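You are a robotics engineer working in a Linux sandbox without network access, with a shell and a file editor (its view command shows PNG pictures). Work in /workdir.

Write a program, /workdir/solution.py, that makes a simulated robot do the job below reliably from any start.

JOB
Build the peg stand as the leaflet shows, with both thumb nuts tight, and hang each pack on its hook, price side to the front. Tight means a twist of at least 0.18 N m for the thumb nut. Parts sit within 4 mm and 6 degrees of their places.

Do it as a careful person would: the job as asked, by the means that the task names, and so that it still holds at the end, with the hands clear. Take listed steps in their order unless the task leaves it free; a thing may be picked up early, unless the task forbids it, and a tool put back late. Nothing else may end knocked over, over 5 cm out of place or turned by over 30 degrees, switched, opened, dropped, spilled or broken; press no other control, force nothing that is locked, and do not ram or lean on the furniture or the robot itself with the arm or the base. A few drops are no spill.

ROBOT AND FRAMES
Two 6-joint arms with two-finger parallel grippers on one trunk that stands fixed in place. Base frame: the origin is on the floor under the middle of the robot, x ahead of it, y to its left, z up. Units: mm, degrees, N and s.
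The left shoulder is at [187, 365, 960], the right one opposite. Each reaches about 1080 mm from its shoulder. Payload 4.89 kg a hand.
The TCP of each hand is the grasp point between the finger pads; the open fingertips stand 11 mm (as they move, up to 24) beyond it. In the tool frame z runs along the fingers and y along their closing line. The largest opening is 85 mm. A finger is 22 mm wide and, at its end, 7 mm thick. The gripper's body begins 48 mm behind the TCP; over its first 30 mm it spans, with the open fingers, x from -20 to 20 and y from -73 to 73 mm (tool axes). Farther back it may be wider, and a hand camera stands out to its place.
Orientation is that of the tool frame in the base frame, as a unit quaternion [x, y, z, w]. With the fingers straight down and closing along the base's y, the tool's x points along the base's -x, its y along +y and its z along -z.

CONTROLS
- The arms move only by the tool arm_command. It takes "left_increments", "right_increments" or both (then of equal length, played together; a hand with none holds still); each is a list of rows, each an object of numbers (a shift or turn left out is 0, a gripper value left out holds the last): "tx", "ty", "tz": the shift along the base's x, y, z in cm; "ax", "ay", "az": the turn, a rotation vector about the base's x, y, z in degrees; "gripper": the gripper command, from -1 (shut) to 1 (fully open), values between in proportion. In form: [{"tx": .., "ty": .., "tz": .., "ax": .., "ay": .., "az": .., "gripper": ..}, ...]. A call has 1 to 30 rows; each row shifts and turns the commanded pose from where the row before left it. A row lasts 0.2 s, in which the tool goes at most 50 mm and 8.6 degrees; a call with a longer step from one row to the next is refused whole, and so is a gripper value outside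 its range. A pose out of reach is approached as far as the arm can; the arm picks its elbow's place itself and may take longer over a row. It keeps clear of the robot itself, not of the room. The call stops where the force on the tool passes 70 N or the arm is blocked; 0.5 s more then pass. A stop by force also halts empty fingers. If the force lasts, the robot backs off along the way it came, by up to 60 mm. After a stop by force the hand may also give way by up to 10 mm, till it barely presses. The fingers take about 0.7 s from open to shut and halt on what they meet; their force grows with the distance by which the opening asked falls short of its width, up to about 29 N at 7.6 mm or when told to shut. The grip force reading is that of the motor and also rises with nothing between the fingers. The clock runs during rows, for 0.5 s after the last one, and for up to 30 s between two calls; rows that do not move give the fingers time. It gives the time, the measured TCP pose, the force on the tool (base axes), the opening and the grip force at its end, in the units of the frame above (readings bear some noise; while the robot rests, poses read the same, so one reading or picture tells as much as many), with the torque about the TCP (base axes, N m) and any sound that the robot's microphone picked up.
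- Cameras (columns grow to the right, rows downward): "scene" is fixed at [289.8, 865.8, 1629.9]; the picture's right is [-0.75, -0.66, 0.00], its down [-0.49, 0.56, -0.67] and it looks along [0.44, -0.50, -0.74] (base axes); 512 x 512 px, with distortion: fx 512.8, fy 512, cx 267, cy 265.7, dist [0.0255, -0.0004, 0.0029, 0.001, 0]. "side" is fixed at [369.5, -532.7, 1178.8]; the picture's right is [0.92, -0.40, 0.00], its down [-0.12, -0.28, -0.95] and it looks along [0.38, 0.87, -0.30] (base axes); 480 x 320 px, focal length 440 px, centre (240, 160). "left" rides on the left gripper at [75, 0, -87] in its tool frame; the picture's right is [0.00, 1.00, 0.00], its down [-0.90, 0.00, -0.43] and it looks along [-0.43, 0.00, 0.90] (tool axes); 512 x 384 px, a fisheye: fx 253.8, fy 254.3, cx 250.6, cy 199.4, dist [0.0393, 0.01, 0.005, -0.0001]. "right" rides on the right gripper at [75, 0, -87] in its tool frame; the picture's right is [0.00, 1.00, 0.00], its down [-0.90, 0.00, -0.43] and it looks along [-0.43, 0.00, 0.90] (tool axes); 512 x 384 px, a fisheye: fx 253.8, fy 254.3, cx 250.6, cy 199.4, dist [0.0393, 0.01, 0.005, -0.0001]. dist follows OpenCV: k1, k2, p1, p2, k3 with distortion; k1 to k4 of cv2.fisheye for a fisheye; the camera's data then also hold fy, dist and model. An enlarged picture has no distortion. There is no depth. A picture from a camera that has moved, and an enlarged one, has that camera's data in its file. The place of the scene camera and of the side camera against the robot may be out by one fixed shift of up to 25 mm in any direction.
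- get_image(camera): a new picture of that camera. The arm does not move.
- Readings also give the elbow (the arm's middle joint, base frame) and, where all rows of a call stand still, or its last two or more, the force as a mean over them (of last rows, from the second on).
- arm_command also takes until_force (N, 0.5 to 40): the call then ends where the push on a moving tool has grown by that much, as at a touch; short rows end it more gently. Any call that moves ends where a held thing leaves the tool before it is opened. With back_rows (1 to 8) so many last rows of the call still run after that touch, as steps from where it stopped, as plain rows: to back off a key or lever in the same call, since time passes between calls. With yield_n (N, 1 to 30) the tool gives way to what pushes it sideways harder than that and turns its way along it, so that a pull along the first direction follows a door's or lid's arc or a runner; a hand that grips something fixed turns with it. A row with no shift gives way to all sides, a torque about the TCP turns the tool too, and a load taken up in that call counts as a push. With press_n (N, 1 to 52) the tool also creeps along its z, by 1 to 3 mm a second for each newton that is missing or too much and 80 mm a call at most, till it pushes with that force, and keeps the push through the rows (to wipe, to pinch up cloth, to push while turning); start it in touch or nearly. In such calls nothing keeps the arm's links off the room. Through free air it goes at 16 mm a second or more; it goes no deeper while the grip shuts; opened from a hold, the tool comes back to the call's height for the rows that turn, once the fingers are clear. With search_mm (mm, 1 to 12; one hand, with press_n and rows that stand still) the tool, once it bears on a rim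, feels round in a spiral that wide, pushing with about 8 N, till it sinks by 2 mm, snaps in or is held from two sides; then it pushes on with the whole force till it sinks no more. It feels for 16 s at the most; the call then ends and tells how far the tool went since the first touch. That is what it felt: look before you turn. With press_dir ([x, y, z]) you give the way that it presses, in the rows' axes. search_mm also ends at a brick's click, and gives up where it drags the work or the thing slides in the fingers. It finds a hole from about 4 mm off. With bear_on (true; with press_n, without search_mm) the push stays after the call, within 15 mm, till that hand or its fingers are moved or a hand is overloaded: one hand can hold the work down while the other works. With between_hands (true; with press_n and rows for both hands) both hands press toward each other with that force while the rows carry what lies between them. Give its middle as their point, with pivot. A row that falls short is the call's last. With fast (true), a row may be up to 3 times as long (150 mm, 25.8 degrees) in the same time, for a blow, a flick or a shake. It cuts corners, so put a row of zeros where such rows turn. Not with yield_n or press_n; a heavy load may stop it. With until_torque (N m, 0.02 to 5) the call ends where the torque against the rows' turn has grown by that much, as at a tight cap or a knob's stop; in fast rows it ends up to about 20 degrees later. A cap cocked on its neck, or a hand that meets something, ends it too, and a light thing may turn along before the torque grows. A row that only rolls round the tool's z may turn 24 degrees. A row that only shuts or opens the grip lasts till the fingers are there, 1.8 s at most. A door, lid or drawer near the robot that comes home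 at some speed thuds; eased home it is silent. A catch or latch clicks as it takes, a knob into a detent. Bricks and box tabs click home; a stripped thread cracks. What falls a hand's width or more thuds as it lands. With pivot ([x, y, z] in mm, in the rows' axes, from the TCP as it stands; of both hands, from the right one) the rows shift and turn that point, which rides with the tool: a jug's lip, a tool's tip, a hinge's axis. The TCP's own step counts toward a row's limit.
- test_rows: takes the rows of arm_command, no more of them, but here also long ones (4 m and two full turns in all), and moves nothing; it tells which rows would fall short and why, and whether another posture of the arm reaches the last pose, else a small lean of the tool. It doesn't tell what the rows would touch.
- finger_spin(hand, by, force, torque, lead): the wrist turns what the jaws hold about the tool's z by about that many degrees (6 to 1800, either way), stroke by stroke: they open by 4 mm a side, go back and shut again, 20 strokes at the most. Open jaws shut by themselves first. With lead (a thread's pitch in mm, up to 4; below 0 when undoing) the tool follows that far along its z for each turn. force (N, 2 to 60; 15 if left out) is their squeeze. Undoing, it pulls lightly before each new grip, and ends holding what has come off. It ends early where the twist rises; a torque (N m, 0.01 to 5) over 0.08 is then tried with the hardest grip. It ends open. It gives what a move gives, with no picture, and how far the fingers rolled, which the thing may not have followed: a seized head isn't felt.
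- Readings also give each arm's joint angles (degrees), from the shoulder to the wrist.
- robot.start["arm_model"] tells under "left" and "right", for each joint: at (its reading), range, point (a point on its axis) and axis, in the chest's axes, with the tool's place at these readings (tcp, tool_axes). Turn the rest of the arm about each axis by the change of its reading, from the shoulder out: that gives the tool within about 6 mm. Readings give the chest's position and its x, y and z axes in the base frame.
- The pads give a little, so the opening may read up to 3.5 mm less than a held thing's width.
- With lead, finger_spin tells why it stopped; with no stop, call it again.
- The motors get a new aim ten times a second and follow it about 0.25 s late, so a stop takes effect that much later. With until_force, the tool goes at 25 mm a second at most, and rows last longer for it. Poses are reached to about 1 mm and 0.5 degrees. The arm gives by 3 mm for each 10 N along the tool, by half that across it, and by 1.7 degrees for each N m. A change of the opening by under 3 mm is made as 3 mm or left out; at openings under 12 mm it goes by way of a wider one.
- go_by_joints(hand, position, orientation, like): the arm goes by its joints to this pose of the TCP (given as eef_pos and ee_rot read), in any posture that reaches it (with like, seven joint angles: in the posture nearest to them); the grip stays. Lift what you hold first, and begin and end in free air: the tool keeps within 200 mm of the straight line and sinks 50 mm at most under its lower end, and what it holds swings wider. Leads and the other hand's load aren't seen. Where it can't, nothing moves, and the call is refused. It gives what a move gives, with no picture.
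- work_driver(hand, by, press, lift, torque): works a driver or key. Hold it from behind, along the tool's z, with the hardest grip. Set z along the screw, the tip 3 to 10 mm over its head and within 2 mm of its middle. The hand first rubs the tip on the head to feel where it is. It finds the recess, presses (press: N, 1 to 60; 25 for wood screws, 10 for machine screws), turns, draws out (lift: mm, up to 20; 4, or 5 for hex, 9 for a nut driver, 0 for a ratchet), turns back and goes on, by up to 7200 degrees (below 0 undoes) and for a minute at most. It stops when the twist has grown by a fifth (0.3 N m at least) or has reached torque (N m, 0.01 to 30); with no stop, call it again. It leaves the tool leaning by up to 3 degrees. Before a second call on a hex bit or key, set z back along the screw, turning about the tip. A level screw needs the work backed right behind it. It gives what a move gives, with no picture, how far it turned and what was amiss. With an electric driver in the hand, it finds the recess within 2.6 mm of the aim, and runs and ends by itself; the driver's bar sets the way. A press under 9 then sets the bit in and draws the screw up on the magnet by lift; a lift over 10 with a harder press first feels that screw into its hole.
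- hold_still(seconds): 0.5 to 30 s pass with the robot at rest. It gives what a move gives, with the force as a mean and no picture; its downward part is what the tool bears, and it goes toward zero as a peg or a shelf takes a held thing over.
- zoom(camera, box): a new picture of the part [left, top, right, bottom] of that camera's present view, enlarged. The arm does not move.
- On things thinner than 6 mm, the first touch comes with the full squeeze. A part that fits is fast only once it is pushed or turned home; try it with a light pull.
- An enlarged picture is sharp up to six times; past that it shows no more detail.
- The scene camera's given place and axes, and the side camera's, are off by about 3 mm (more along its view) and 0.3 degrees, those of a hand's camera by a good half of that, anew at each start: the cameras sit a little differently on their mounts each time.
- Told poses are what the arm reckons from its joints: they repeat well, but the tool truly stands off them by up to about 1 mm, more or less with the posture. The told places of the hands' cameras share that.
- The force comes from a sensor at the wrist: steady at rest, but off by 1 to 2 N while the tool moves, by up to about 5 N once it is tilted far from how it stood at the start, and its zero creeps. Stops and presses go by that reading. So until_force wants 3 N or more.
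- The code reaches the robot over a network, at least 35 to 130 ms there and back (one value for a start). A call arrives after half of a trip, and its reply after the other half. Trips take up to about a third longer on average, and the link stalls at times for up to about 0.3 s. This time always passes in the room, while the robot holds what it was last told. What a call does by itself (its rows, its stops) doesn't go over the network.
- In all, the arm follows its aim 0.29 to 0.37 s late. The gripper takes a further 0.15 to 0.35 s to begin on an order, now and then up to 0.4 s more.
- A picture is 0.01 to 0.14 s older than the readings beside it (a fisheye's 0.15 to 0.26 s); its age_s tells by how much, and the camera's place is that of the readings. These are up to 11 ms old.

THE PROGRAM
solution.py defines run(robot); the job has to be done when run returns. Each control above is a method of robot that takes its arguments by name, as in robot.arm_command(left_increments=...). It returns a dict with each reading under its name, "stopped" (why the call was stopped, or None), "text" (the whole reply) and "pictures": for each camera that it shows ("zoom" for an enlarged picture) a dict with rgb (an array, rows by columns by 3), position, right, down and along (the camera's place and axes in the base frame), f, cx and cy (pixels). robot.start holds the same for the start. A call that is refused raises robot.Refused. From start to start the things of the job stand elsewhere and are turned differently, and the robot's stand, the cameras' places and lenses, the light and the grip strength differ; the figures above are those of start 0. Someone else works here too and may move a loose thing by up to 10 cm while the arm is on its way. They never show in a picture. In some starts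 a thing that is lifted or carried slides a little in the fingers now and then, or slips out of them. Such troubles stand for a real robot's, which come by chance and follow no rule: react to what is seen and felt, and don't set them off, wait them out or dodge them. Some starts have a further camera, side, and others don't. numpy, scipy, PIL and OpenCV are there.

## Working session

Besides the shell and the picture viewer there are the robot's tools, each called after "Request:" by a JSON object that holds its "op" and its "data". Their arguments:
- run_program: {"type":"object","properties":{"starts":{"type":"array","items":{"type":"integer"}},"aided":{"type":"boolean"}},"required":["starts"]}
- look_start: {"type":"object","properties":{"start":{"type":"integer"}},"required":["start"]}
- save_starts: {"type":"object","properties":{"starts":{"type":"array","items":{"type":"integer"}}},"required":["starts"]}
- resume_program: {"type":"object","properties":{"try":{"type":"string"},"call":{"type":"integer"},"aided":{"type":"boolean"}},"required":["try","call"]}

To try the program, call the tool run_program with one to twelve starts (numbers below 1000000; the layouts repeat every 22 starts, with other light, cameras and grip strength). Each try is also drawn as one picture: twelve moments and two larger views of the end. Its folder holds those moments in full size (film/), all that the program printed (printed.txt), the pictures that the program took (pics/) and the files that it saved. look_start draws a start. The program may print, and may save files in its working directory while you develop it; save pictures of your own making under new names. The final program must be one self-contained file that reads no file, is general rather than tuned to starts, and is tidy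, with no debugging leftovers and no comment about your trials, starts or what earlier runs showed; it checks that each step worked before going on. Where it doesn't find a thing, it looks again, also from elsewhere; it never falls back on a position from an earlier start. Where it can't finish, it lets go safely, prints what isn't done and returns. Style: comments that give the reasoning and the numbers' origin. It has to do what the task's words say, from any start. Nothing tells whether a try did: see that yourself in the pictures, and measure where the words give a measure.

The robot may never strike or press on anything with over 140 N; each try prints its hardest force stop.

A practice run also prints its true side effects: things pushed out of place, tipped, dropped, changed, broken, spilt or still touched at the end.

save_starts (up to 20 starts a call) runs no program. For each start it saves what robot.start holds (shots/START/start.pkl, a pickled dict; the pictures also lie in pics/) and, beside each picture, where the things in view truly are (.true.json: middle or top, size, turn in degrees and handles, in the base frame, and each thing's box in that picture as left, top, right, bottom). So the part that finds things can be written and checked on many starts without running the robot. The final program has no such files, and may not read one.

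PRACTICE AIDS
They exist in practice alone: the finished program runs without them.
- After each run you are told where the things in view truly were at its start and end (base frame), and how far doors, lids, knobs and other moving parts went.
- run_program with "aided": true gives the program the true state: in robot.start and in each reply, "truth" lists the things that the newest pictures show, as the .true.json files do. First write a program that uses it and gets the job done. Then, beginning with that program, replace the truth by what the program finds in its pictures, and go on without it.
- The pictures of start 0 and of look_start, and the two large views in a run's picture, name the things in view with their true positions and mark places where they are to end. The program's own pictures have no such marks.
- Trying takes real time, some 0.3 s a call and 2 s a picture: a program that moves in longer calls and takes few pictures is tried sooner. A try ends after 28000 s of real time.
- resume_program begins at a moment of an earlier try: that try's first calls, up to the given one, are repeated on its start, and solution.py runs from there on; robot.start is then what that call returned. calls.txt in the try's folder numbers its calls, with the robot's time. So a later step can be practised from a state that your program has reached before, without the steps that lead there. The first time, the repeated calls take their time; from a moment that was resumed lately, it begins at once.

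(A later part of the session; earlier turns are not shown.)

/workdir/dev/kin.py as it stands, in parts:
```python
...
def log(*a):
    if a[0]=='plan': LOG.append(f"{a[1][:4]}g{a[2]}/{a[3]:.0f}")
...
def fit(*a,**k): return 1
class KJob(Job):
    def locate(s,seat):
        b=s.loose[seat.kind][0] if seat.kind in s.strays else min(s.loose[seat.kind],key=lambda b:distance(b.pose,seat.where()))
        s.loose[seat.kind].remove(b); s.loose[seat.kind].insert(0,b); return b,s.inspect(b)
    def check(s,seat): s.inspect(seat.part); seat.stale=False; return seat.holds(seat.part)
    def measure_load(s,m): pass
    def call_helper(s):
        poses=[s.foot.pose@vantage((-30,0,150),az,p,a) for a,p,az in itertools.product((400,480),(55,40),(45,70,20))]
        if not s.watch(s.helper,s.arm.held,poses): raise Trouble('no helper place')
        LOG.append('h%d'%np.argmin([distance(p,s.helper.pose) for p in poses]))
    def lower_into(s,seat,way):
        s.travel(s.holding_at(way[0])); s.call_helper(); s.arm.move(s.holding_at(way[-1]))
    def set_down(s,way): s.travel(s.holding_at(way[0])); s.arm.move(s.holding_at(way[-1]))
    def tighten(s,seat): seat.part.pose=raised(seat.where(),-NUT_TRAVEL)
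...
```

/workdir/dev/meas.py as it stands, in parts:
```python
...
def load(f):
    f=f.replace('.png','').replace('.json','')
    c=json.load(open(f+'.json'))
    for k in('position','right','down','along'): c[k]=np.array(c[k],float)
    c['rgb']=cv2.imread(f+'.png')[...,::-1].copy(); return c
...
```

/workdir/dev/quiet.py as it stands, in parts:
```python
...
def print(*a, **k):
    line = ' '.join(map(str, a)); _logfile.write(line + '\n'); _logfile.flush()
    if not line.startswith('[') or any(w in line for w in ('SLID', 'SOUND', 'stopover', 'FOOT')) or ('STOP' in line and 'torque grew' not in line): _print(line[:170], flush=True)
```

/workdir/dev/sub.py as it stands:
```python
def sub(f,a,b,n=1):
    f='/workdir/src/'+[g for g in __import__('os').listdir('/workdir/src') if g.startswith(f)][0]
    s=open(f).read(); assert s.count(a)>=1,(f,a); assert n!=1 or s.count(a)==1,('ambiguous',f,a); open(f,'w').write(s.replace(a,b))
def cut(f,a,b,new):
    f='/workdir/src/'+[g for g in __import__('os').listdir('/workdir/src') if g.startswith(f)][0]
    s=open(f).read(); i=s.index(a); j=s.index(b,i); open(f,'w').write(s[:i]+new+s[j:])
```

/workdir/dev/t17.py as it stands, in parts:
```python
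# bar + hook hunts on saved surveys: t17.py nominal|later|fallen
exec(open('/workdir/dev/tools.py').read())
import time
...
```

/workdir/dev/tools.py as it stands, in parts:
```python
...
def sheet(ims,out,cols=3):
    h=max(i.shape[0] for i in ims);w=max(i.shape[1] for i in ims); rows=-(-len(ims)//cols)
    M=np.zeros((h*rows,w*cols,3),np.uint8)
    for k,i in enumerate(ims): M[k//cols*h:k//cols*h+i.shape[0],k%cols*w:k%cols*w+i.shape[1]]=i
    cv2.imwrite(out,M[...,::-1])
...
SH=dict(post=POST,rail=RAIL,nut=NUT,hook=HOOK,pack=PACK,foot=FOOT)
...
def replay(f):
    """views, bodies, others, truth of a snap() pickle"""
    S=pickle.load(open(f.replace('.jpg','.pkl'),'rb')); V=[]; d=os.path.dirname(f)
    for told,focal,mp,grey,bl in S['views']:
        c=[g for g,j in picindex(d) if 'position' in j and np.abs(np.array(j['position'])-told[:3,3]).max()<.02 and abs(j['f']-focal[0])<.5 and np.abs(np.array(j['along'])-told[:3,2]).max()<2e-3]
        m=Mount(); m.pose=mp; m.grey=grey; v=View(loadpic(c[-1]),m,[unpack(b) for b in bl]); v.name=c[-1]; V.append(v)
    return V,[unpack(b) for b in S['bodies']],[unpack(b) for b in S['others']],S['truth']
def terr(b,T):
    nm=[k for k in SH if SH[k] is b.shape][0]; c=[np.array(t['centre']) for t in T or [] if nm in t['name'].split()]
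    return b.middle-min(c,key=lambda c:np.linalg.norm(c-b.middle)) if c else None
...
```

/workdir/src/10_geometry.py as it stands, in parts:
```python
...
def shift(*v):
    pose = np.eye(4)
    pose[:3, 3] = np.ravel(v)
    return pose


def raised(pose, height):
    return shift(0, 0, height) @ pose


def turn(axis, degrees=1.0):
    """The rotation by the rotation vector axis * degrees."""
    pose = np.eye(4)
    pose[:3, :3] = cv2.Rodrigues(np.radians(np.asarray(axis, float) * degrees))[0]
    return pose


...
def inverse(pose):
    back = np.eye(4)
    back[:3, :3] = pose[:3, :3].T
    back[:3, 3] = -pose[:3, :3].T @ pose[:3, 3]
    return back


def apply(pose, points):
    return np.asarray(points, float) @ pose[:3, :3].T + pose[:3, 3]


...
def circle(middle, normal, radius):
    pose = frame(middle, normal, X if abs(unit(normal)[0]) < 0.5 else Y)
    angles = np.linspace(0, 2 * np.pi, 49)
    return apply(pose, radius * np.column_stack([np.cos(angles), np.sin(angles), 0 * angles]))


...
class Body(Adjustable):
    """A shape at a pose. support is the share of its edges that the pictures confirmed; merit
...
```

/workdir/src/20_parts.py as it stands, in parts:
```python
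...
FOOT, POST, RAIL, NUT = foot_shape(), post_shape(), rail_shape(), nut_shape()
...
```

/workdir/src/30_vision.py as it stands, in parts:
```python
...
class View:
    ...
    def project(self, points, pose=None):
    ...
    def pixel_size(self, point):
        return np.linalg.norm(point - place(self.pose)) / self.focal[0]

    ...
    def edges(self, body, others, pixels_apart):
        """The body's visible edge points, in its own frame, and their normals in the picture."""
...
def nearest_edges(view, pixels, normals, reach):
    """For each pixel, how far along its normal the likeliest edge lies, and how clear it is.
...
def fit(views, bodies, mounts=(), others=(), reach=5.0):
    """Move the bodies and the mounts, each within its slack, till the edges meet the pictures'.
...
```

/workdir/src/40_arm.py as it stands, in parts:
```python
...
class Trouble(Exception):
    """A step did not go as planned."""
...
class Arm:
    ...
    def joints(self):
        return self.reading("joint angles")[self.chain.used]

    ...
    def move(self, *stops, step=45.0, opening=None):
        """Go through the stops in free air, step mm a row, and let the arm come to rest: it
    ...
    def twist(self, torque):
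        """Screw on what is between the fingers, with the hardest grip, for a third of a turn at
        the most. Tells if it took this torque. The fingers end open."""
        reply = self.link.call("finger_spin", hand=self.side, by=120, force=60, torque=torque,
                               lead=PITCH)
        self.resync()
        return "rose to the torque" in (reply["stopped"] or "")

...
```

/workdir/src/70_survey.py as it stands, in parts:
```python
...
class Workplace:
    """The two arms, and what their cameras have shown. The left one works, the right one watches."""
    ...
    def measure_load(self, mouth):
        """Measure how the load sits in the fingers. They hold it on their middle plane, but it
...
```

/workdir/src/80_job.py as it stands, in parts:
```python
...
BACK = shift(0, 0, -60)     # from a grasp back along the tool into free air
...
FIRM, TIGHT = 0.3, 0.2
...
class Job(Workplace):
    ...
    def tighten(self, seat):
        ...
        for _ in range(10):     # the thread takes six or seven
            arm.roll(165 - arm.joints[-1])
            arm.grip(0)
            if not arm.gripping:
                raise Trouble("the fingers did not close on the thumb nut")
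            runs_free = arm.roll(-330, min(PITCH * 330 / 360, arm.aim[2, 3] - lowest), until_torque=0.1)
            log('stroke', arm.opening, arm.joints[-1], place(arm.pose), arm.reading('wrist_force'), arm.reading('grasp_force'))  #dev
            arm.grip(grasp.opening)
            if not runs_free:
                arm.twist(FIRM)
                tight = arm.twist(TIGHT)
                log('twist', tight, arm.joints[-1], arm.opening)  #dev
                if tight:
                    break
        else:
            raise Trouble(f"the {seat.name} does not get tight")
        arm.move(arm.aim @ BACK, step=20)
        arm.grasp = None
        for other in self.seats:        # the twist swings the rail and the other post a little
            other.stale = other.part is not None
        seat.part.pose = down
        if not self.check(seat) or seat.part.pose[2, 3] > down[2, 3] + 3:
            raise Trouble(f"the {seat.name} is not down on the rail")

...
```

```bash
cd /workdir && python3 - <<'E'
exec(open('/workdir/dev/sub.py').read())
cut('80','            if not runs_free:\n','        arm.move(arm.aim @ BACK, step=20)','''            if not runs_free:
                break
        arm.twist(FIRM)
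        log('twisted', arm.joints[-1], arm.opening)  #dev
        if not arm.twist(TIGHT):
            raise Trouble(f"the {seat.name} does not get tight")
''')
E
sed -i 's/(55,40),(45,70,20))\]/(55,40),(45,70))]/' dev/kin.py; sed -i 's/^class KJob(Job):/class KJob(Job):\n    def survey(s): return []/' dev/kin.py
export OMP_NUM_THREADS=1; (python3 dev/kin.py nominal 0 1 2 > /tmp/1.txt 2>&1 &  python3 dev/kin.py nominal 3 4 5 > /tmp/2.txt 2>&1; wait); cat /tmp/1.txt /tmp/2.txt
```

```text
0 ok g0/0 h0 1s | ok g0/0 h0 1s | ok g0/45 h0 1s | ok g0/0 h0 1s | ok g0/0 h0 2s | ok g0/45 h0 3s | ok g0/45 h0 2s | ok g0/45 h0 2s | ok g0/45 h0 2s | ok g2/65 h0 3s | ok g55/55 h0 2s |
1 ok g0/0 h0 1s | ok g0/0 h0 1s | ok g0/45 h0 2s | ok g0/0 h0 1s | ok g0/0 h0 1s | ok g0/45 h0 2s | ok g0/45 h0 2s | ok g0/45 h0 2s | ok g0/45 h0 2s | ok g2/65 h0 2s | ok g55/55 h0 2s |
2 ok g0/0 h0 1s | ok g0/0 h0 1s | ok g0/45 h0 1s | ok g0/0 h0 2s | ok g0/0 h0 1s | ok g0/45 h0 2s | ok g0/45 h0 2s | ok g0/45 h0 2s | ok g0/45 h0 2s | ok g2/65 h0 3s | ok g55/55 h0 2s |
3 ok g0/0 h0 1s | ok g0/0 h0 1s | ok g0/45 h0 1s | ok g0/0 h0 1s | ok g0/0 h0 1s | ok g0/45 h0 3s | ok g0/45 h0 2s | ok g0/45 h0 2s | ok g0/45 h0 2s | ok g2/65 h0 3s | ok g55/55 h0 2s |
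4 ok g0/0 h0 1s | ok g0/0 h0 1s | ok g0/45 h0 1s | ok g0/0 h0 1s | ok g0/0 h0 1s | ok g0/45 h0 2s | ok g0/45 h0 2s | ok g0/45 h0 2s | ok g0/45 h0 2s | ok g2/65 h0 2s | ok g55/55 h0 2s |
5 ok g0/0 h0 1s | ok g0/0 h0 1s | ok g0/45 h0 1s | ok g0/0 h0 1s | ok g0/0 h0 1s | ok g0/45 h0 3s | ok g0/45 h0 2s | ok g0/45 h0 2s | ok g0/45 h0 2s | ok g2/65 h0 3s | ok g55/55 h0 2s |
```

```bash
cd /workdir && cat > dev/t18.py <<'E'
# measure_load on saved 'hand' snaps, optionally with an injected slide: t18.py glob [dx dz rot]
exec(open('/workdir/dev/tools.py').read())
import types,time
rng=np.random.default_rng(0)
out=[]
def log(*a): out.append(a)
for f in sorted(glob.glob(sys.argv[1]))[::int(os.environ.get('STEP',1))]:
    V,B,O,T=replay(f); tool=V[1].blockers[0].pose; b=B[0]
    good=b.pose; start=b.guess; inj=''
    if len(sys.argv)>2:
        d=rng.uniform(-1,1,3)*[float(v) for v in sys.argv[2:5]]; d[1]=abs(d[1]); inj=d.round(1)
        start=tool@shift(0,0,15)@shift(d[0],0,-d[1])@turn(Y,d[2])@shift(0,0,-15)@inverse(tool)@good
    arm=types.SimpleNamespace(pose=tool,load=Body(b.shape,inverse(tool)@start),held=Body(b.shape,start),look=lambda *a:V[1])
    w=types.SimpleNamespace(arm=arm,helper=types.SimpleNamespace(look=lambda *a:V[0]),bodies=lambda:O)
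    t0=time.time()
    try: Workplace.measure_load(w,(0,0,0))
    except Trouble as e: print(e)
    r=Body(b.shape,tool@arm.load.pose); a=out[-1]; sk=lambda p:apply(p,b.shape.skin); dev=np.linalg.norm(sk(r.pose)-sk(good),axis=1).max()
    nm=[k for k in SH if SH[k] is b.shape][0]
    if dev>1.5 or os.environ.get('ALL'): print(f[5:],nm,inj,a[1],'near',a[2].round(1),'%.2f'%a[3],'slid',a[4].round(1),'%.2f'%a[5],'dev %.1f'%dev,'terr',terr(r,T).round(1),'%.1fs'%(time.time()-t0),flush=True)
print('n',len(out))
E
export OMP_NUM_THREADS=1; (python3 dev/t18.py 'runs/020_start[36]/o*_hand.pkl' > /tmp/1.txt 2>&1 &  python3 dev/t18.py 'runs/020_start[15]/o*_hand.pkl' 3 9 6 > /tmp/2.txt 2>&1; wait); cat /tmp/1.txt /tmp/2.txt
```

```text
020_start3/o0061_hand.pkl post  SLID near [ 0.4 -1.  -0.3] 0.52 slid [ 0.1  7.5 -0.1] 0.60 dev 8.6 terr [ 0.  -0.8 -8.9] 1.2s
020_start3/o0851_hand.pkl hook  SLID near [ 0.2 -0.  -0.1] 0.50 slid [0.2 4.9 0. ] 0.58 dev 5.0 terr [-0.  -0.7 -0.1] 1.1s
020_start3/o0888_hand.pkl hook  SLID near [ 0.   0.1 -0. ] 0.50 slid [-0.1  5.   0.4] 0.54 dev 5.0 terr [-0.4 -0.5 -0.2] 1.1s
n 51
020_start1/o0146_hand.pkl nut [-1.2  1.4 -5.7]  near [0.5 1.4 0.4] 0.33 slid [ 0.5  2.2 -0.2] 0.34 dev 1.9 terr [1.2 0.6 0.7] 0.8s
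020_start1/o0422_hand.pkl hook [ 1.1  2.  -4.4]  near [0.5 1.9 0.9] 0.69 slid [0.5 2.1 0.9] 0.69 dev 1.7 terr [-0.8 -0.1  2. ] 1.1s
020_start1/o0477_hand.pkl hook [-0.1  7.   5.2] SLID near [-1.9  1.6 -1.7] 0.44 slid [-1.8  6.5 -1.4] 0.50 dev 1.9 terr [-1.1  0.3  2.4] 1.1s
020_start5/o0061_hand.pkl post [-0.5  4.2  2.5]  near [-0.1  0.1 -2.2] 0.76 slid [-0.1  3.7 -2.3] 0.80 dev 4.3 terr [-0.3 -0.5  4.1] 1.0s
020_start5/o0088_hand.pkl post [ 2.6  8.4 -5.8]  near [0.2 0.  4.8] 0.67 slid [-4.   7.9  7.1] 0.71 dev 9.2 terr [-1.5 -0.5  9.2] 1.0s
020_start5/o0339_hand.pkl hook [-0.9  1.3  5.6]  near [-0.7  0.3 -1.5] 0.49 slid [-0.8  0.9 -1.7] 0.49 dev 2.3 terr [-0.5  0.5  1. ] 1.1s
020_start5/o0366_hand.pkl hook [ 2.3  4.9 -4.5] SLID near [ 0.  -0.2 -0.1] 0.48 slid [0.1 4.6 0.5] 0.57 dev 2.5 terr [-0.8 -1.1  0.6] 1.1s
n 53
```

```bash
cd /workdir && cat >> dev/tools.py <<'E'
def votes(v,b,O,k=1.0):
    im=cv2.resize((255*(v.rgb/255.)**.65).astype(np.uint8),None,fx=k,fy=k,interpolation=cv2.INTER_CUBIC)
    loc,n=v.edges(b,O,6); px=v.project(apply(b.pose,loc)); miss,clear=nearest_edges(v,px,n,1.5)
    unsure=.5+.3/v.pixel_size(b.middle); w=clear*(np.abs(miss)<.5+1.3*unsure)
    for p,c in zip(px,w): cv2.circle(im,tuple(np.round(((p+.5)*k-.5)*16).astype(int)),18,(int(255*(1-min(c,1))),int(255*min(c,1)),0),-1,cv2.LINE_AA,4)
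    print(len(w),w.mean().round(2),end=' | ')
    return im
E
cat > /tmp/a.py <<'E'
exec(open('/workdir/dev/tools.py').read())
ims=[]
V,B,O,T=replay('runs/020_start3/o0061_hand.pkl')
for dz in (0,-8.5):
    b=Body(POST,raised(B[0].pose,dz),B[0].slack,B[0].pivot)
    for r in (8,4): fit(V,[b],others=O,reach=r)
    print(b.support,terr(b,T)); ims+=[votes(v,b,O,1.2) for v in V]; print()
sheet(ims,'/tmp/m.png',2)
E
python3 /tmp/a.py
```

```text
0.5220277940992105 [-0.15 -1.09 -0.03]
150 0.6 | 232 0.49 | 
0.4303570454391134 [-0.21 -1.07 -8.85]
159 0.5 | 247 0.39 | 
```

View /tmp/m.png

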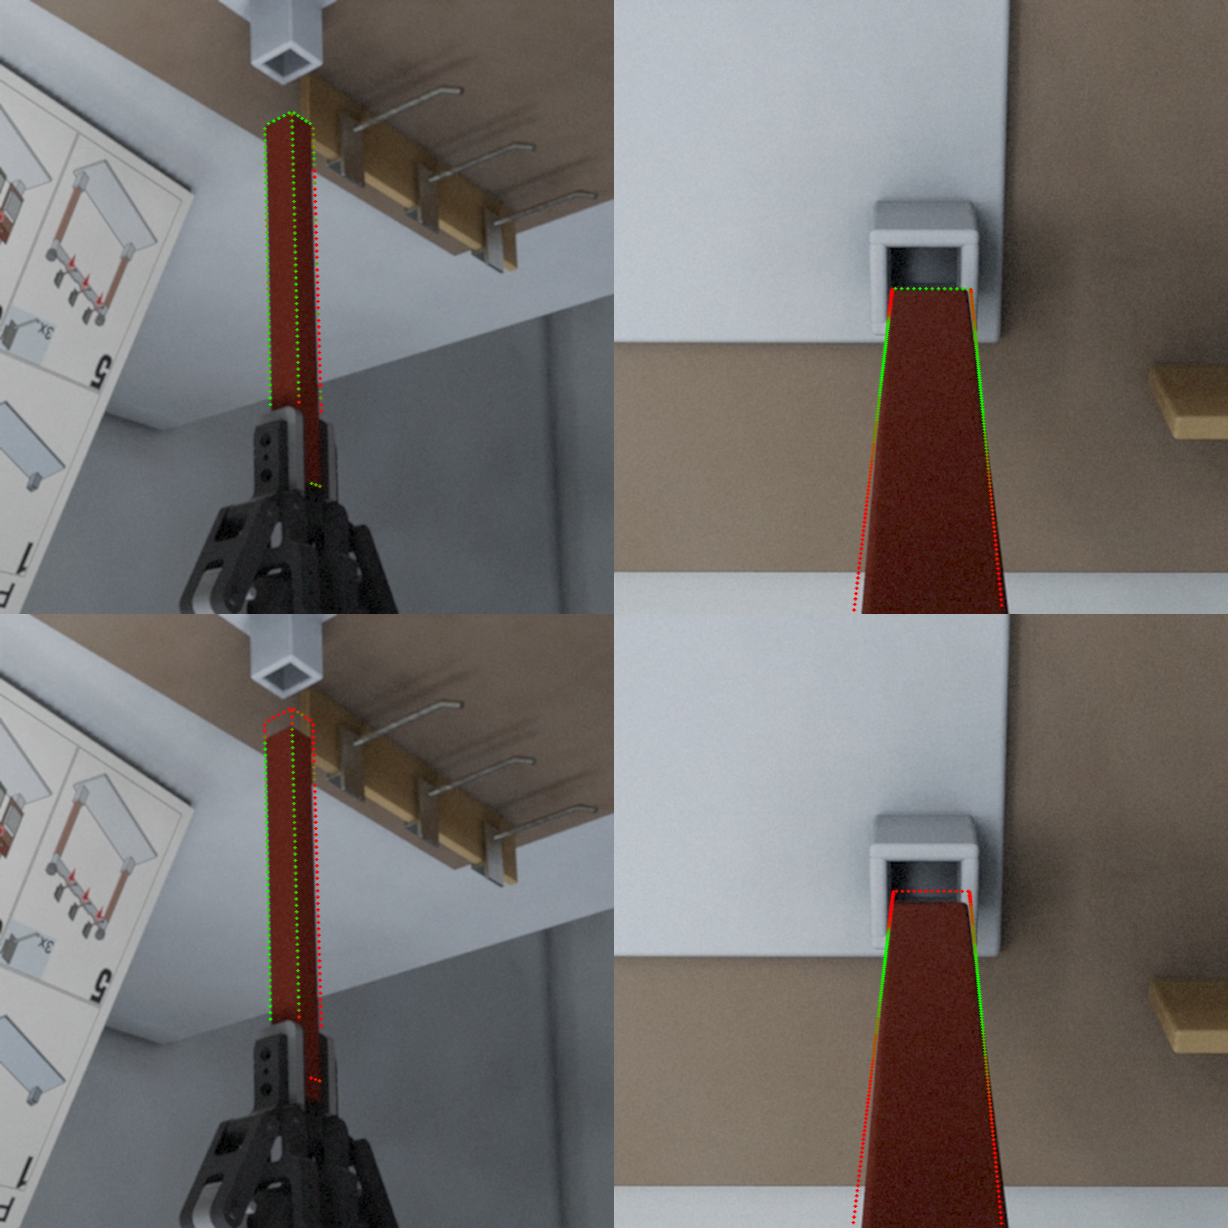

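```bash
cd /workdir && ls && wc -l src/*.py
```

```text
dev
mont.py
pics
runs
shots
solution.py
src
start0
v
   266 src/10_geometry.py
   114 src/20_parts.py
   262 src/30_vision.py
   342 src/40_arm.py
   268 src/50_finding.py
   179 src/60_stand.py
   306 src/70_survey.py
   349 src/80_job.py
  2086 total
```

```bash
cd /workdir && cat src/80_job.py
```

```text
# ----------------------------------------------------------------------------------------------
# The job.
# ----------------------------------------------------------------------------------------------

BACK = shift(0, 0, -60)     # from a grasp back along the tool into free air
# N m: the twist that is tried on a nut, about as much as the fingers hold, and the twist that it
# then has to withstand, a tenth more than is asked.
FIRM, TIGHT = 0.3, 0.2
PATIENCE = 6                # setbacks after which a seat is given up
# A picture that shows nothing of what is expected can upset the arithmetic too.
SETBACKS = (Trouble, ValueError, IndexError)


class Job(Workplace):

    # -- planning

    def way_out(self, seat, part, tool):
        """The tool's poses that draw a part, both given by their poses, into free air."""
        for hook in [other.part for other in self.seats if other.kind is HOOKS and other.part]:
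            x, y, z = apply(inverse(hook.pose), place(part))
            if seat.kind.shape is PACK and PRONG_TIP[0] < x < 0 and np.hypot(y, z - PRONG_Z) < 10:
                return [shift(hook.at(*point) - place(part)) @ tool for point in
                        [(max(x, PRONG_BEND[0]), 0, PRONG_Z), *THREADING[2::-1]]]
        # Only an upright part can stand in something; any other just has to clear the holders.
        lift = max(20, seat.entry + 8) if abs(part[2, 2]) > 0.95 else 20
        low = apply(part, seat.kind.shape.skin)[:, 2].min() + lift - self.foot.pose[2, 3]
        lifted = raised(tool, lift)
        return [lifted, lifted @ shift(0, 0, -max(0, 55 - low) / max(0.5, -tool[2, 2]))]

    def stopovers(self, seat, body, goal):
        """Where the body could be left to be taken anew: the wrong way round in its seat, or on
        the free strip of board before the foot."""
        for twin in WRONG_WAY_ROUND.get(body.shape, ()):
            yield Stop([pose @ twin for pose in goal.way], goal.bring)
        for rest, yaw in itertools.product(LAID_DOWN[body.shape], range(0, 360, 45)):
            for aside in (-40, 50, -130, 130, -220):
                pose = self.foot.pose @ shift(-163, aside, 0) @ turn(Z, yaw) @ rest
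                skin = apply(pose, body.shape.skin)
                if all(other.gap(skin, 9) > 4 for other in self.bodies(body)):
                    yield Stop([raised(pose, 70), pose], self.set_down)
                    break

    def plan(self, seat, body):
        """The grasp and the stop for the first leg of the body's easiest way into the seat, in as
        few legs as may be. The body is given that one of its like poses that goes with them."""
        arm, start = self.arm, Stop([body.pose])
        goal = Stop(seat.way_in(), self.hang if body.shape is PACK
                    else functools.partial(self.lower_into, seat), final=True)
        holders, obstacles = Body(HOLDERS, self.foot.pose), [Body(TABLE, self.foot.pose),
                                                             *self.bodies(body)]

        @functools.cache
        def spins(stop, grasp):
            """The part's like turns with which the tool doesn't point up, each after a cost that
            grows with the wrist's twist, the cheapest first."""
            tools = {spin: stop.way[-1] @ turn(Z, spin) @ grasp.pose
                     for spin in range(0, 360, max(seat.kind.symmetry, 30))}
            return sorted((np.linalg.norm(rotation_between(DOWN, tool)) / 4, spin)
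                          for spin, tool in tools.items() if tool[2, 2] < 0.05)

        @functools.cache
        def spin_at(stop, grasp):
            """The first of those with which the hand gets in and out, or None."""
            hand = hand_shape(grasp.opening).skin
            for _, spin in spins(stop, grasp):
                *way, tool = [pose @ turn(Z, spin) @ grasp.pose for pose in stop.way]
                if (all(other.gap(apply(tool, hand), 2) > 0.5 for other in obstacles)
                        and holders.gap(apply(tool @ BACK, hand), 2) > -8):
                    move = [tool @ BACK, tool, *(way[::-1] or self.way_out(seat, body.pose, tool))]
                    if arm.room_at(move, obstacles, grasp.opening).min() > 0.5:
                        return spin
            return None

        def leg(*ends):
            """The cost of the easiest grasp that serves at both stops, and that grasp."""
            costs = {grasp: grasp.cost + 150 * seat.failed[grasp]
                     + sum(spins(end, grasp)[0][0] for end in ends)
                     for grasp in GRASPS[body.shape] if all(spins(end, grasp) for end in ends)}
            return next(((costs[grasp], grasp) for grasp in sorted(costs, key=costs.get)
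                         if all(spin_at(end, grasp) is not None for end in ends)), (np.inf, None))

        to_go = {goal: 0}       # the stops that are as many legs from the seat, with their costs
        stopovers = [*self.stopovers(seat, body, goal)]
        for legs_left in range(3):
            if legs_left:
                to_go = {stop: min(leg(stop, nearer)[0] + cost for nearer, cost in to_go.items())
                         for stop in stopovers}
            stop = min(to_go, key=lambda stop: to_go[stop] + leg(start, stop)[0], default=goal)
            cost, grasp = leg(start, stop)
            if np.isfinite(cost + to_go.get(stop, np.inf)):
                log('plan', 'stopover' * (stop is not goal), GRASPS[body.shape].index(grasp), cost, to_go[stop], stop.way[-1])  #dev
                spin, errand = spin_at(start, grasp), stop.turned(spin_at(stop, grasp))
                body.pose = body.pose @ turn(Z, spin)
                return grasp, errand
            to_go = {stop: cost for stop, cost in to_go.items() if np.isfinite(cost)}
            if not to_go or all(spin_at(start, grasp) is None for grasp in GRASPS[body.shape]):
                break
        raise Trouble(f"the hand cannot take the {seat.kind.name} as it lies")

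    # -- handling

    def take(self, seat, body, views):
        arm, name = self.arm, seat.kind.name
        grasp, errand = self.plan(seat, body)
        self.travel(body.pose @ grasp.pose @ BACK, grasp.opening)
        # The last look comes right before the grasp, in case the part was moved meanwhile.
        view, others = arm.look(body.middle, body.shape.radius + 10), self.bodies(body)
        refined = seat.kind.body(body.pose, 1)
        for reach in (8, 4):
            fit([*views, view], [refined], others=others, reach=reach)
        still_there = fit([view], [Body(body.shape, refined.pose)], others=others)
        log('hover', still_there, err(refined))  #dev
        snap('hover', [view], [refined], others)  #dev
        if still_there < 0.25:
            self.loose[seat.kind] = []
            raise Trouble(f"the {name} is no longer where it was")
        body.pose, arm.grasp, tool = refined.pose, grasp, refined.pose @ grasp.pose
        seat.failed[grasp] += 1     # till it has lifted the part
        arm.move(tool @ BACK @ shift(0, 0, 15))
        if arm.feel(tool, force=5):
            raise Trouble(f"the fingers met something on their way to the {name}")
        arm.grip(0)
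        log('gripped', arm.opening, tool)  #dev
        if not arm.gripping:
            raise Trouble(f"the fingers did not close on the {name}")
        load = Body(body.shape, inverse(arm.pose) @ body.pose)
        way = self.way_out(seat, body.pose, arm.aim)
        if arm.feel(*way, force=15):
            raise Trouble(f"the {name} is caught")
        seat.failed[grasp] -= 1
        self.loose[seat.kind].remove(body)
        arm.load, seat.errand, seat.origin = load, errand, body.pose

    def holding_at(self, pose):
        """The tool's pose that brings its load to this one."""
        return pose @ inverse(self.arm.load.pose)

    def lower_into(self, seat, way):
        """Lower the load into the seat. Where it stands on a rim, try again a little aside."""
        arm, home = self.arm, way[-1]
        self.travel(self.holding_at(way[0]))
        self.call_helper()
        self.measure_load(seat.mouth)
        arm.move(self.holding_at(raised(home, seat.entry + 5)), step=15)
        self.measure_load(seat.mouth)

        def peck(miss):
            """Press the load down this far aside; tell how far it stays above its place."""
            target = shift(*miss, 0) @ home
            arm.move(self.holding_at(raised(target, seat.entry + 3)), step=10)
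            if not arm.feel(self.holding_at(raised(target, -4)), force=5, step=2.5):
                raise Trouble(f"the {seat.name} meets nothing where it should sit")
            log('peck', np.array(miss, float), arm.held.pose[2, 3] - home[2, 3], arm.reading('wrist_force'))  #dev
            return arm.held.pose[2, 3] - home[2, 3]

        short = {}
        for miss in [(0, 0)] + [(radius * np.cos(angle), radius * np.sin(angle))
                                for radius in (1, 2) for angle in np.radians(range(0, 360, 60))]:
            short[miss] = peck(miss)
            if short[miss] < seat.play:
                return
        # It may have slid in the fingers unseen. If it goes in deep enough to stay there, it is
        # let go, and the look at it afterwards decides.
        if peck(min(short, key=short.get)) > seat.entry - 18:
            raise Trouble(f"the {seat.name} does not go home")

    def hang(self, way):
        """Thread the held pack onto a prong."""
        arm, hole = self.arm, (0, 0, -30)
        self.travel(self.holding_at(shift(0.8 * (place(way[0]) - place(way[1]))) @ way[0]))
        self.call_helper()
        self.measure_load(hole)
        for _ in range(3):
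            arm.move(self.holding_at(way[0]), step=10)
            self.measure_load(hole)
            arm.move(self.holding_at(way[0]), step=10)
            if not arm.feel(*map(self.holding_at, way[1:-1]), force=4, step=2.5):
                self.measure_load(hole)
                arm.move(self.holding_at(way[-1]), step=2)
                return
        raise Trouble("the pack does not go onto the prong")

    def set_down(self, way):
        self.travel(self.holding_at(way[0]))
        self.arm.feel(self.holding_at(raised(way[-1], -12)), force=4)

    def let_go(self, seat):
        """Open and draw back. The part counts as loose till it is seen to sit in its seat."""
        arm, body = self.arm, self.arm.held
        arm.grip(arm.grasp.opening)
        arm.load = arm.grasp = seat.errand = None
        body.merit = 1.0
        self.loose.setdefault(seat.kind, []).insert(0, body)
        arm.move(arm.aim @ BACK, step=12)
        self.park(self.helper)

    def tighten(self, seat):
        """Run the nut down in strokes over the whole range of the wrist, then twist it tight."""
        arm, grasp, down = self.arm, Grasp(GRASPS[NUT][0].pose, 30, 38), raised(seat.where(),
                                                                                -NUT_TRAVEL)
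        tool, lowest = shift(place(seat.part.pose)) @ grasp.pose, (down @ grasp.pose)[2, 3]
        self.travel(raised(tool, 30), grasp.opening)
        arm.grasp = grasp
        if arm.feel(tool, force=5):
            raise Trouble("the fingers met something on their way to the thumb nut")
        for _ in range(10):     # the thread takes six or seven
            arm.roll(165 - arm.joints[-1])
            arm.grip(0)
            if not arm.gripping:
                raise Trouble("the fingers did not close on the thumb nut")
            runs_free = arm.roll(-330, min(PITCH * 330 / 360, arm.aim[2, 3] - lowest), until_torque=0.1)
            log('stroke', arm.opening, arm.joints[-1], place(arm.pose), arm.reading('wrist_force'), arm.reading('grasp_force'))  #dev
            arm.grip(grasp.opening)
            if not runs_free:
                break
        arm.twist(FIRM)
        log('twisted', arm.joints[-1], arm.opening)  #dev
        if not arm.twist(TIGHT):
            raise Trouble(f"the {seat.name} does not get tight")
        arm.move(arm.aim @ BACK, step=20)
        arm.grasp = None
        for other in self.seats:        # the twist swings the rail and the other post a little
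            other.stale = other.part is not None
        seat.part.pose = down
        if not self.check(seat) or seat.part.pose[2, 3] > down[2, 3] + 3:
            raise Trouble(f"the {seat.name} is not down on the rail")

    # -- one seat after the other

    def review(self, seat):
        """Measure a part anew. If it has left its seat it is to be fetched again, unless that
        cannot be since something rests on it."""
        if not self.check(seat) and not any(other.part for other in self.seats if seat in other.base):
            self.loose.setdefault(seat.kind, []).insert(0, seat.part)
            seat.part, seat.done = None, False
            raise Trouble(f"the {seat.name} does not sit right")

    def fill(self, seat):
        for other in (*seat.base, seat):
            if other.stale and not seat.errand:
                self.review(other)
        for _ in range(4):      # legs of the part's way
            if seat.part:
                break
            if not seat.errand:
                body, views = self.locate(seat)
                if seat.holds(body):
                    seat.part = self.loose[seat.kind].pop(0)
                    break
                self.take(seat, body, views)
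            errand = seat.errand
            errand.bring(errand.way)
            self.let_go(seat)
            if errand.final:
                seat.part = self.loose[seat.kind].pop(0)
                self.review(seat)
        if not seat.part:
            raise Trouble(f"the {seat.kind.name} does not come to lie so that it can be put in")
        if seat.kind is NUTS:
            self.tighten(seat)
        seat.done = True

    def recover(self, seat):
        """Bring the hand into free air. A part that it still holds is given a second try, and
        after that is put back, to begin afresh."""
        arm = self.arm
        arm.send([{}] * 3)
        arm.resync()
        log('recover', arm.pose, arm.opening, bool(seat.errand), fallen(seat))  #dev
        if seat.errand and not arm.gripping:    # it may have struck other parts as it fell
            arm.load, seat.errand, self.loose = None, None, {}
        if arm.grasp and not seat.errand:
            arm.grip(arm.grasp.opening)
        way = self.way_out(seat, arm.held.pose, arm.aim) if seat.errand else [arm.aim @ BACK]
        if arm.grasp and not self.free(arm.aim) and arm.path(way, 8):
            arm.move(*way, step=8)
        arm.grasp = arm.grasp if seat.errand else None
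        self.park(self.helper)
        if seat.errand and seat.setbacks % 2 == 0:
            seat.failed[arm.grasp] += 1
            self.set_down([raised(seat.origin, 70), seat.origin])
            self.let_go(seat)

    def set_back(self, seat, trouble):
        """Note a setback and recover from it; whatever was touched may have moved."""
        print(f"{seat.name}: {trouble}")
        trace(trouble)  #dev
        seat.setbacks += 1
        self.strays.add(seat.kind)
        for other in self.seats:
            other.stale = other.part is not None
        for _ in range(3):
            try:
                return self.recover(seat)
            except SETBACKS as further:
                print(f"{seat.name}: {further}")
                trace(further)  #dev
        raise Trouble("the hand does not get free")

    def next_seat(self):
        """The first seat that is still to be filled; at last, the packs that may have been
        knocked off since they were hung."""
        seats = [seat for seat in self.seats if seat.setbacks < PATIENCE and seat.ready]
        return next(itertools.chain((seat for seat in seats if not seat.done),
                                    (seat for seat in seats if seat.stale and seat.kind.shape is PACK)),
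                    None)

    def build(self):
        while seat := self.next_seat():
            try:
                self.fill(seat)
            except SETBACKS as trouble:
                self.set_back(seat, trouble)
            checkpoint(self)  #dev

    def finish(self):
        """Lower what the hand still holds till it rests on something, and take the hands away."""
        arm = self.arm
        arm.resync()
        for seat in self.seats:
            if seat.errand:
                arm.feel(raised(arm.aim, self.foot.pose[2, 3] - arm.aim[2, 3]), force=4)
                self.let_go(seat)
        self.park(self.helper)
        self.park(arm)


def attempt(step):
    """Do a step; tell if it came to its end."""
    try:
        step()
    except SETBACKS as trouble:
        print(trouble)
        trace(trouble)  #dev
        return False
    return True


def run(robot):
    job = Job(robot)
    if any(attempt(job.prepare) for _ in range(3)):
        checkpoint(job)  #dev
        attempt(job.build)
    attempt(job.finish)
    left = [seat.name for seat in job.seats if not seat.done] if job.seats else ["the whole job"]
    print("Not done: " + ", ".join(left) if left else "The stand is built and the packs are hung.")
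```

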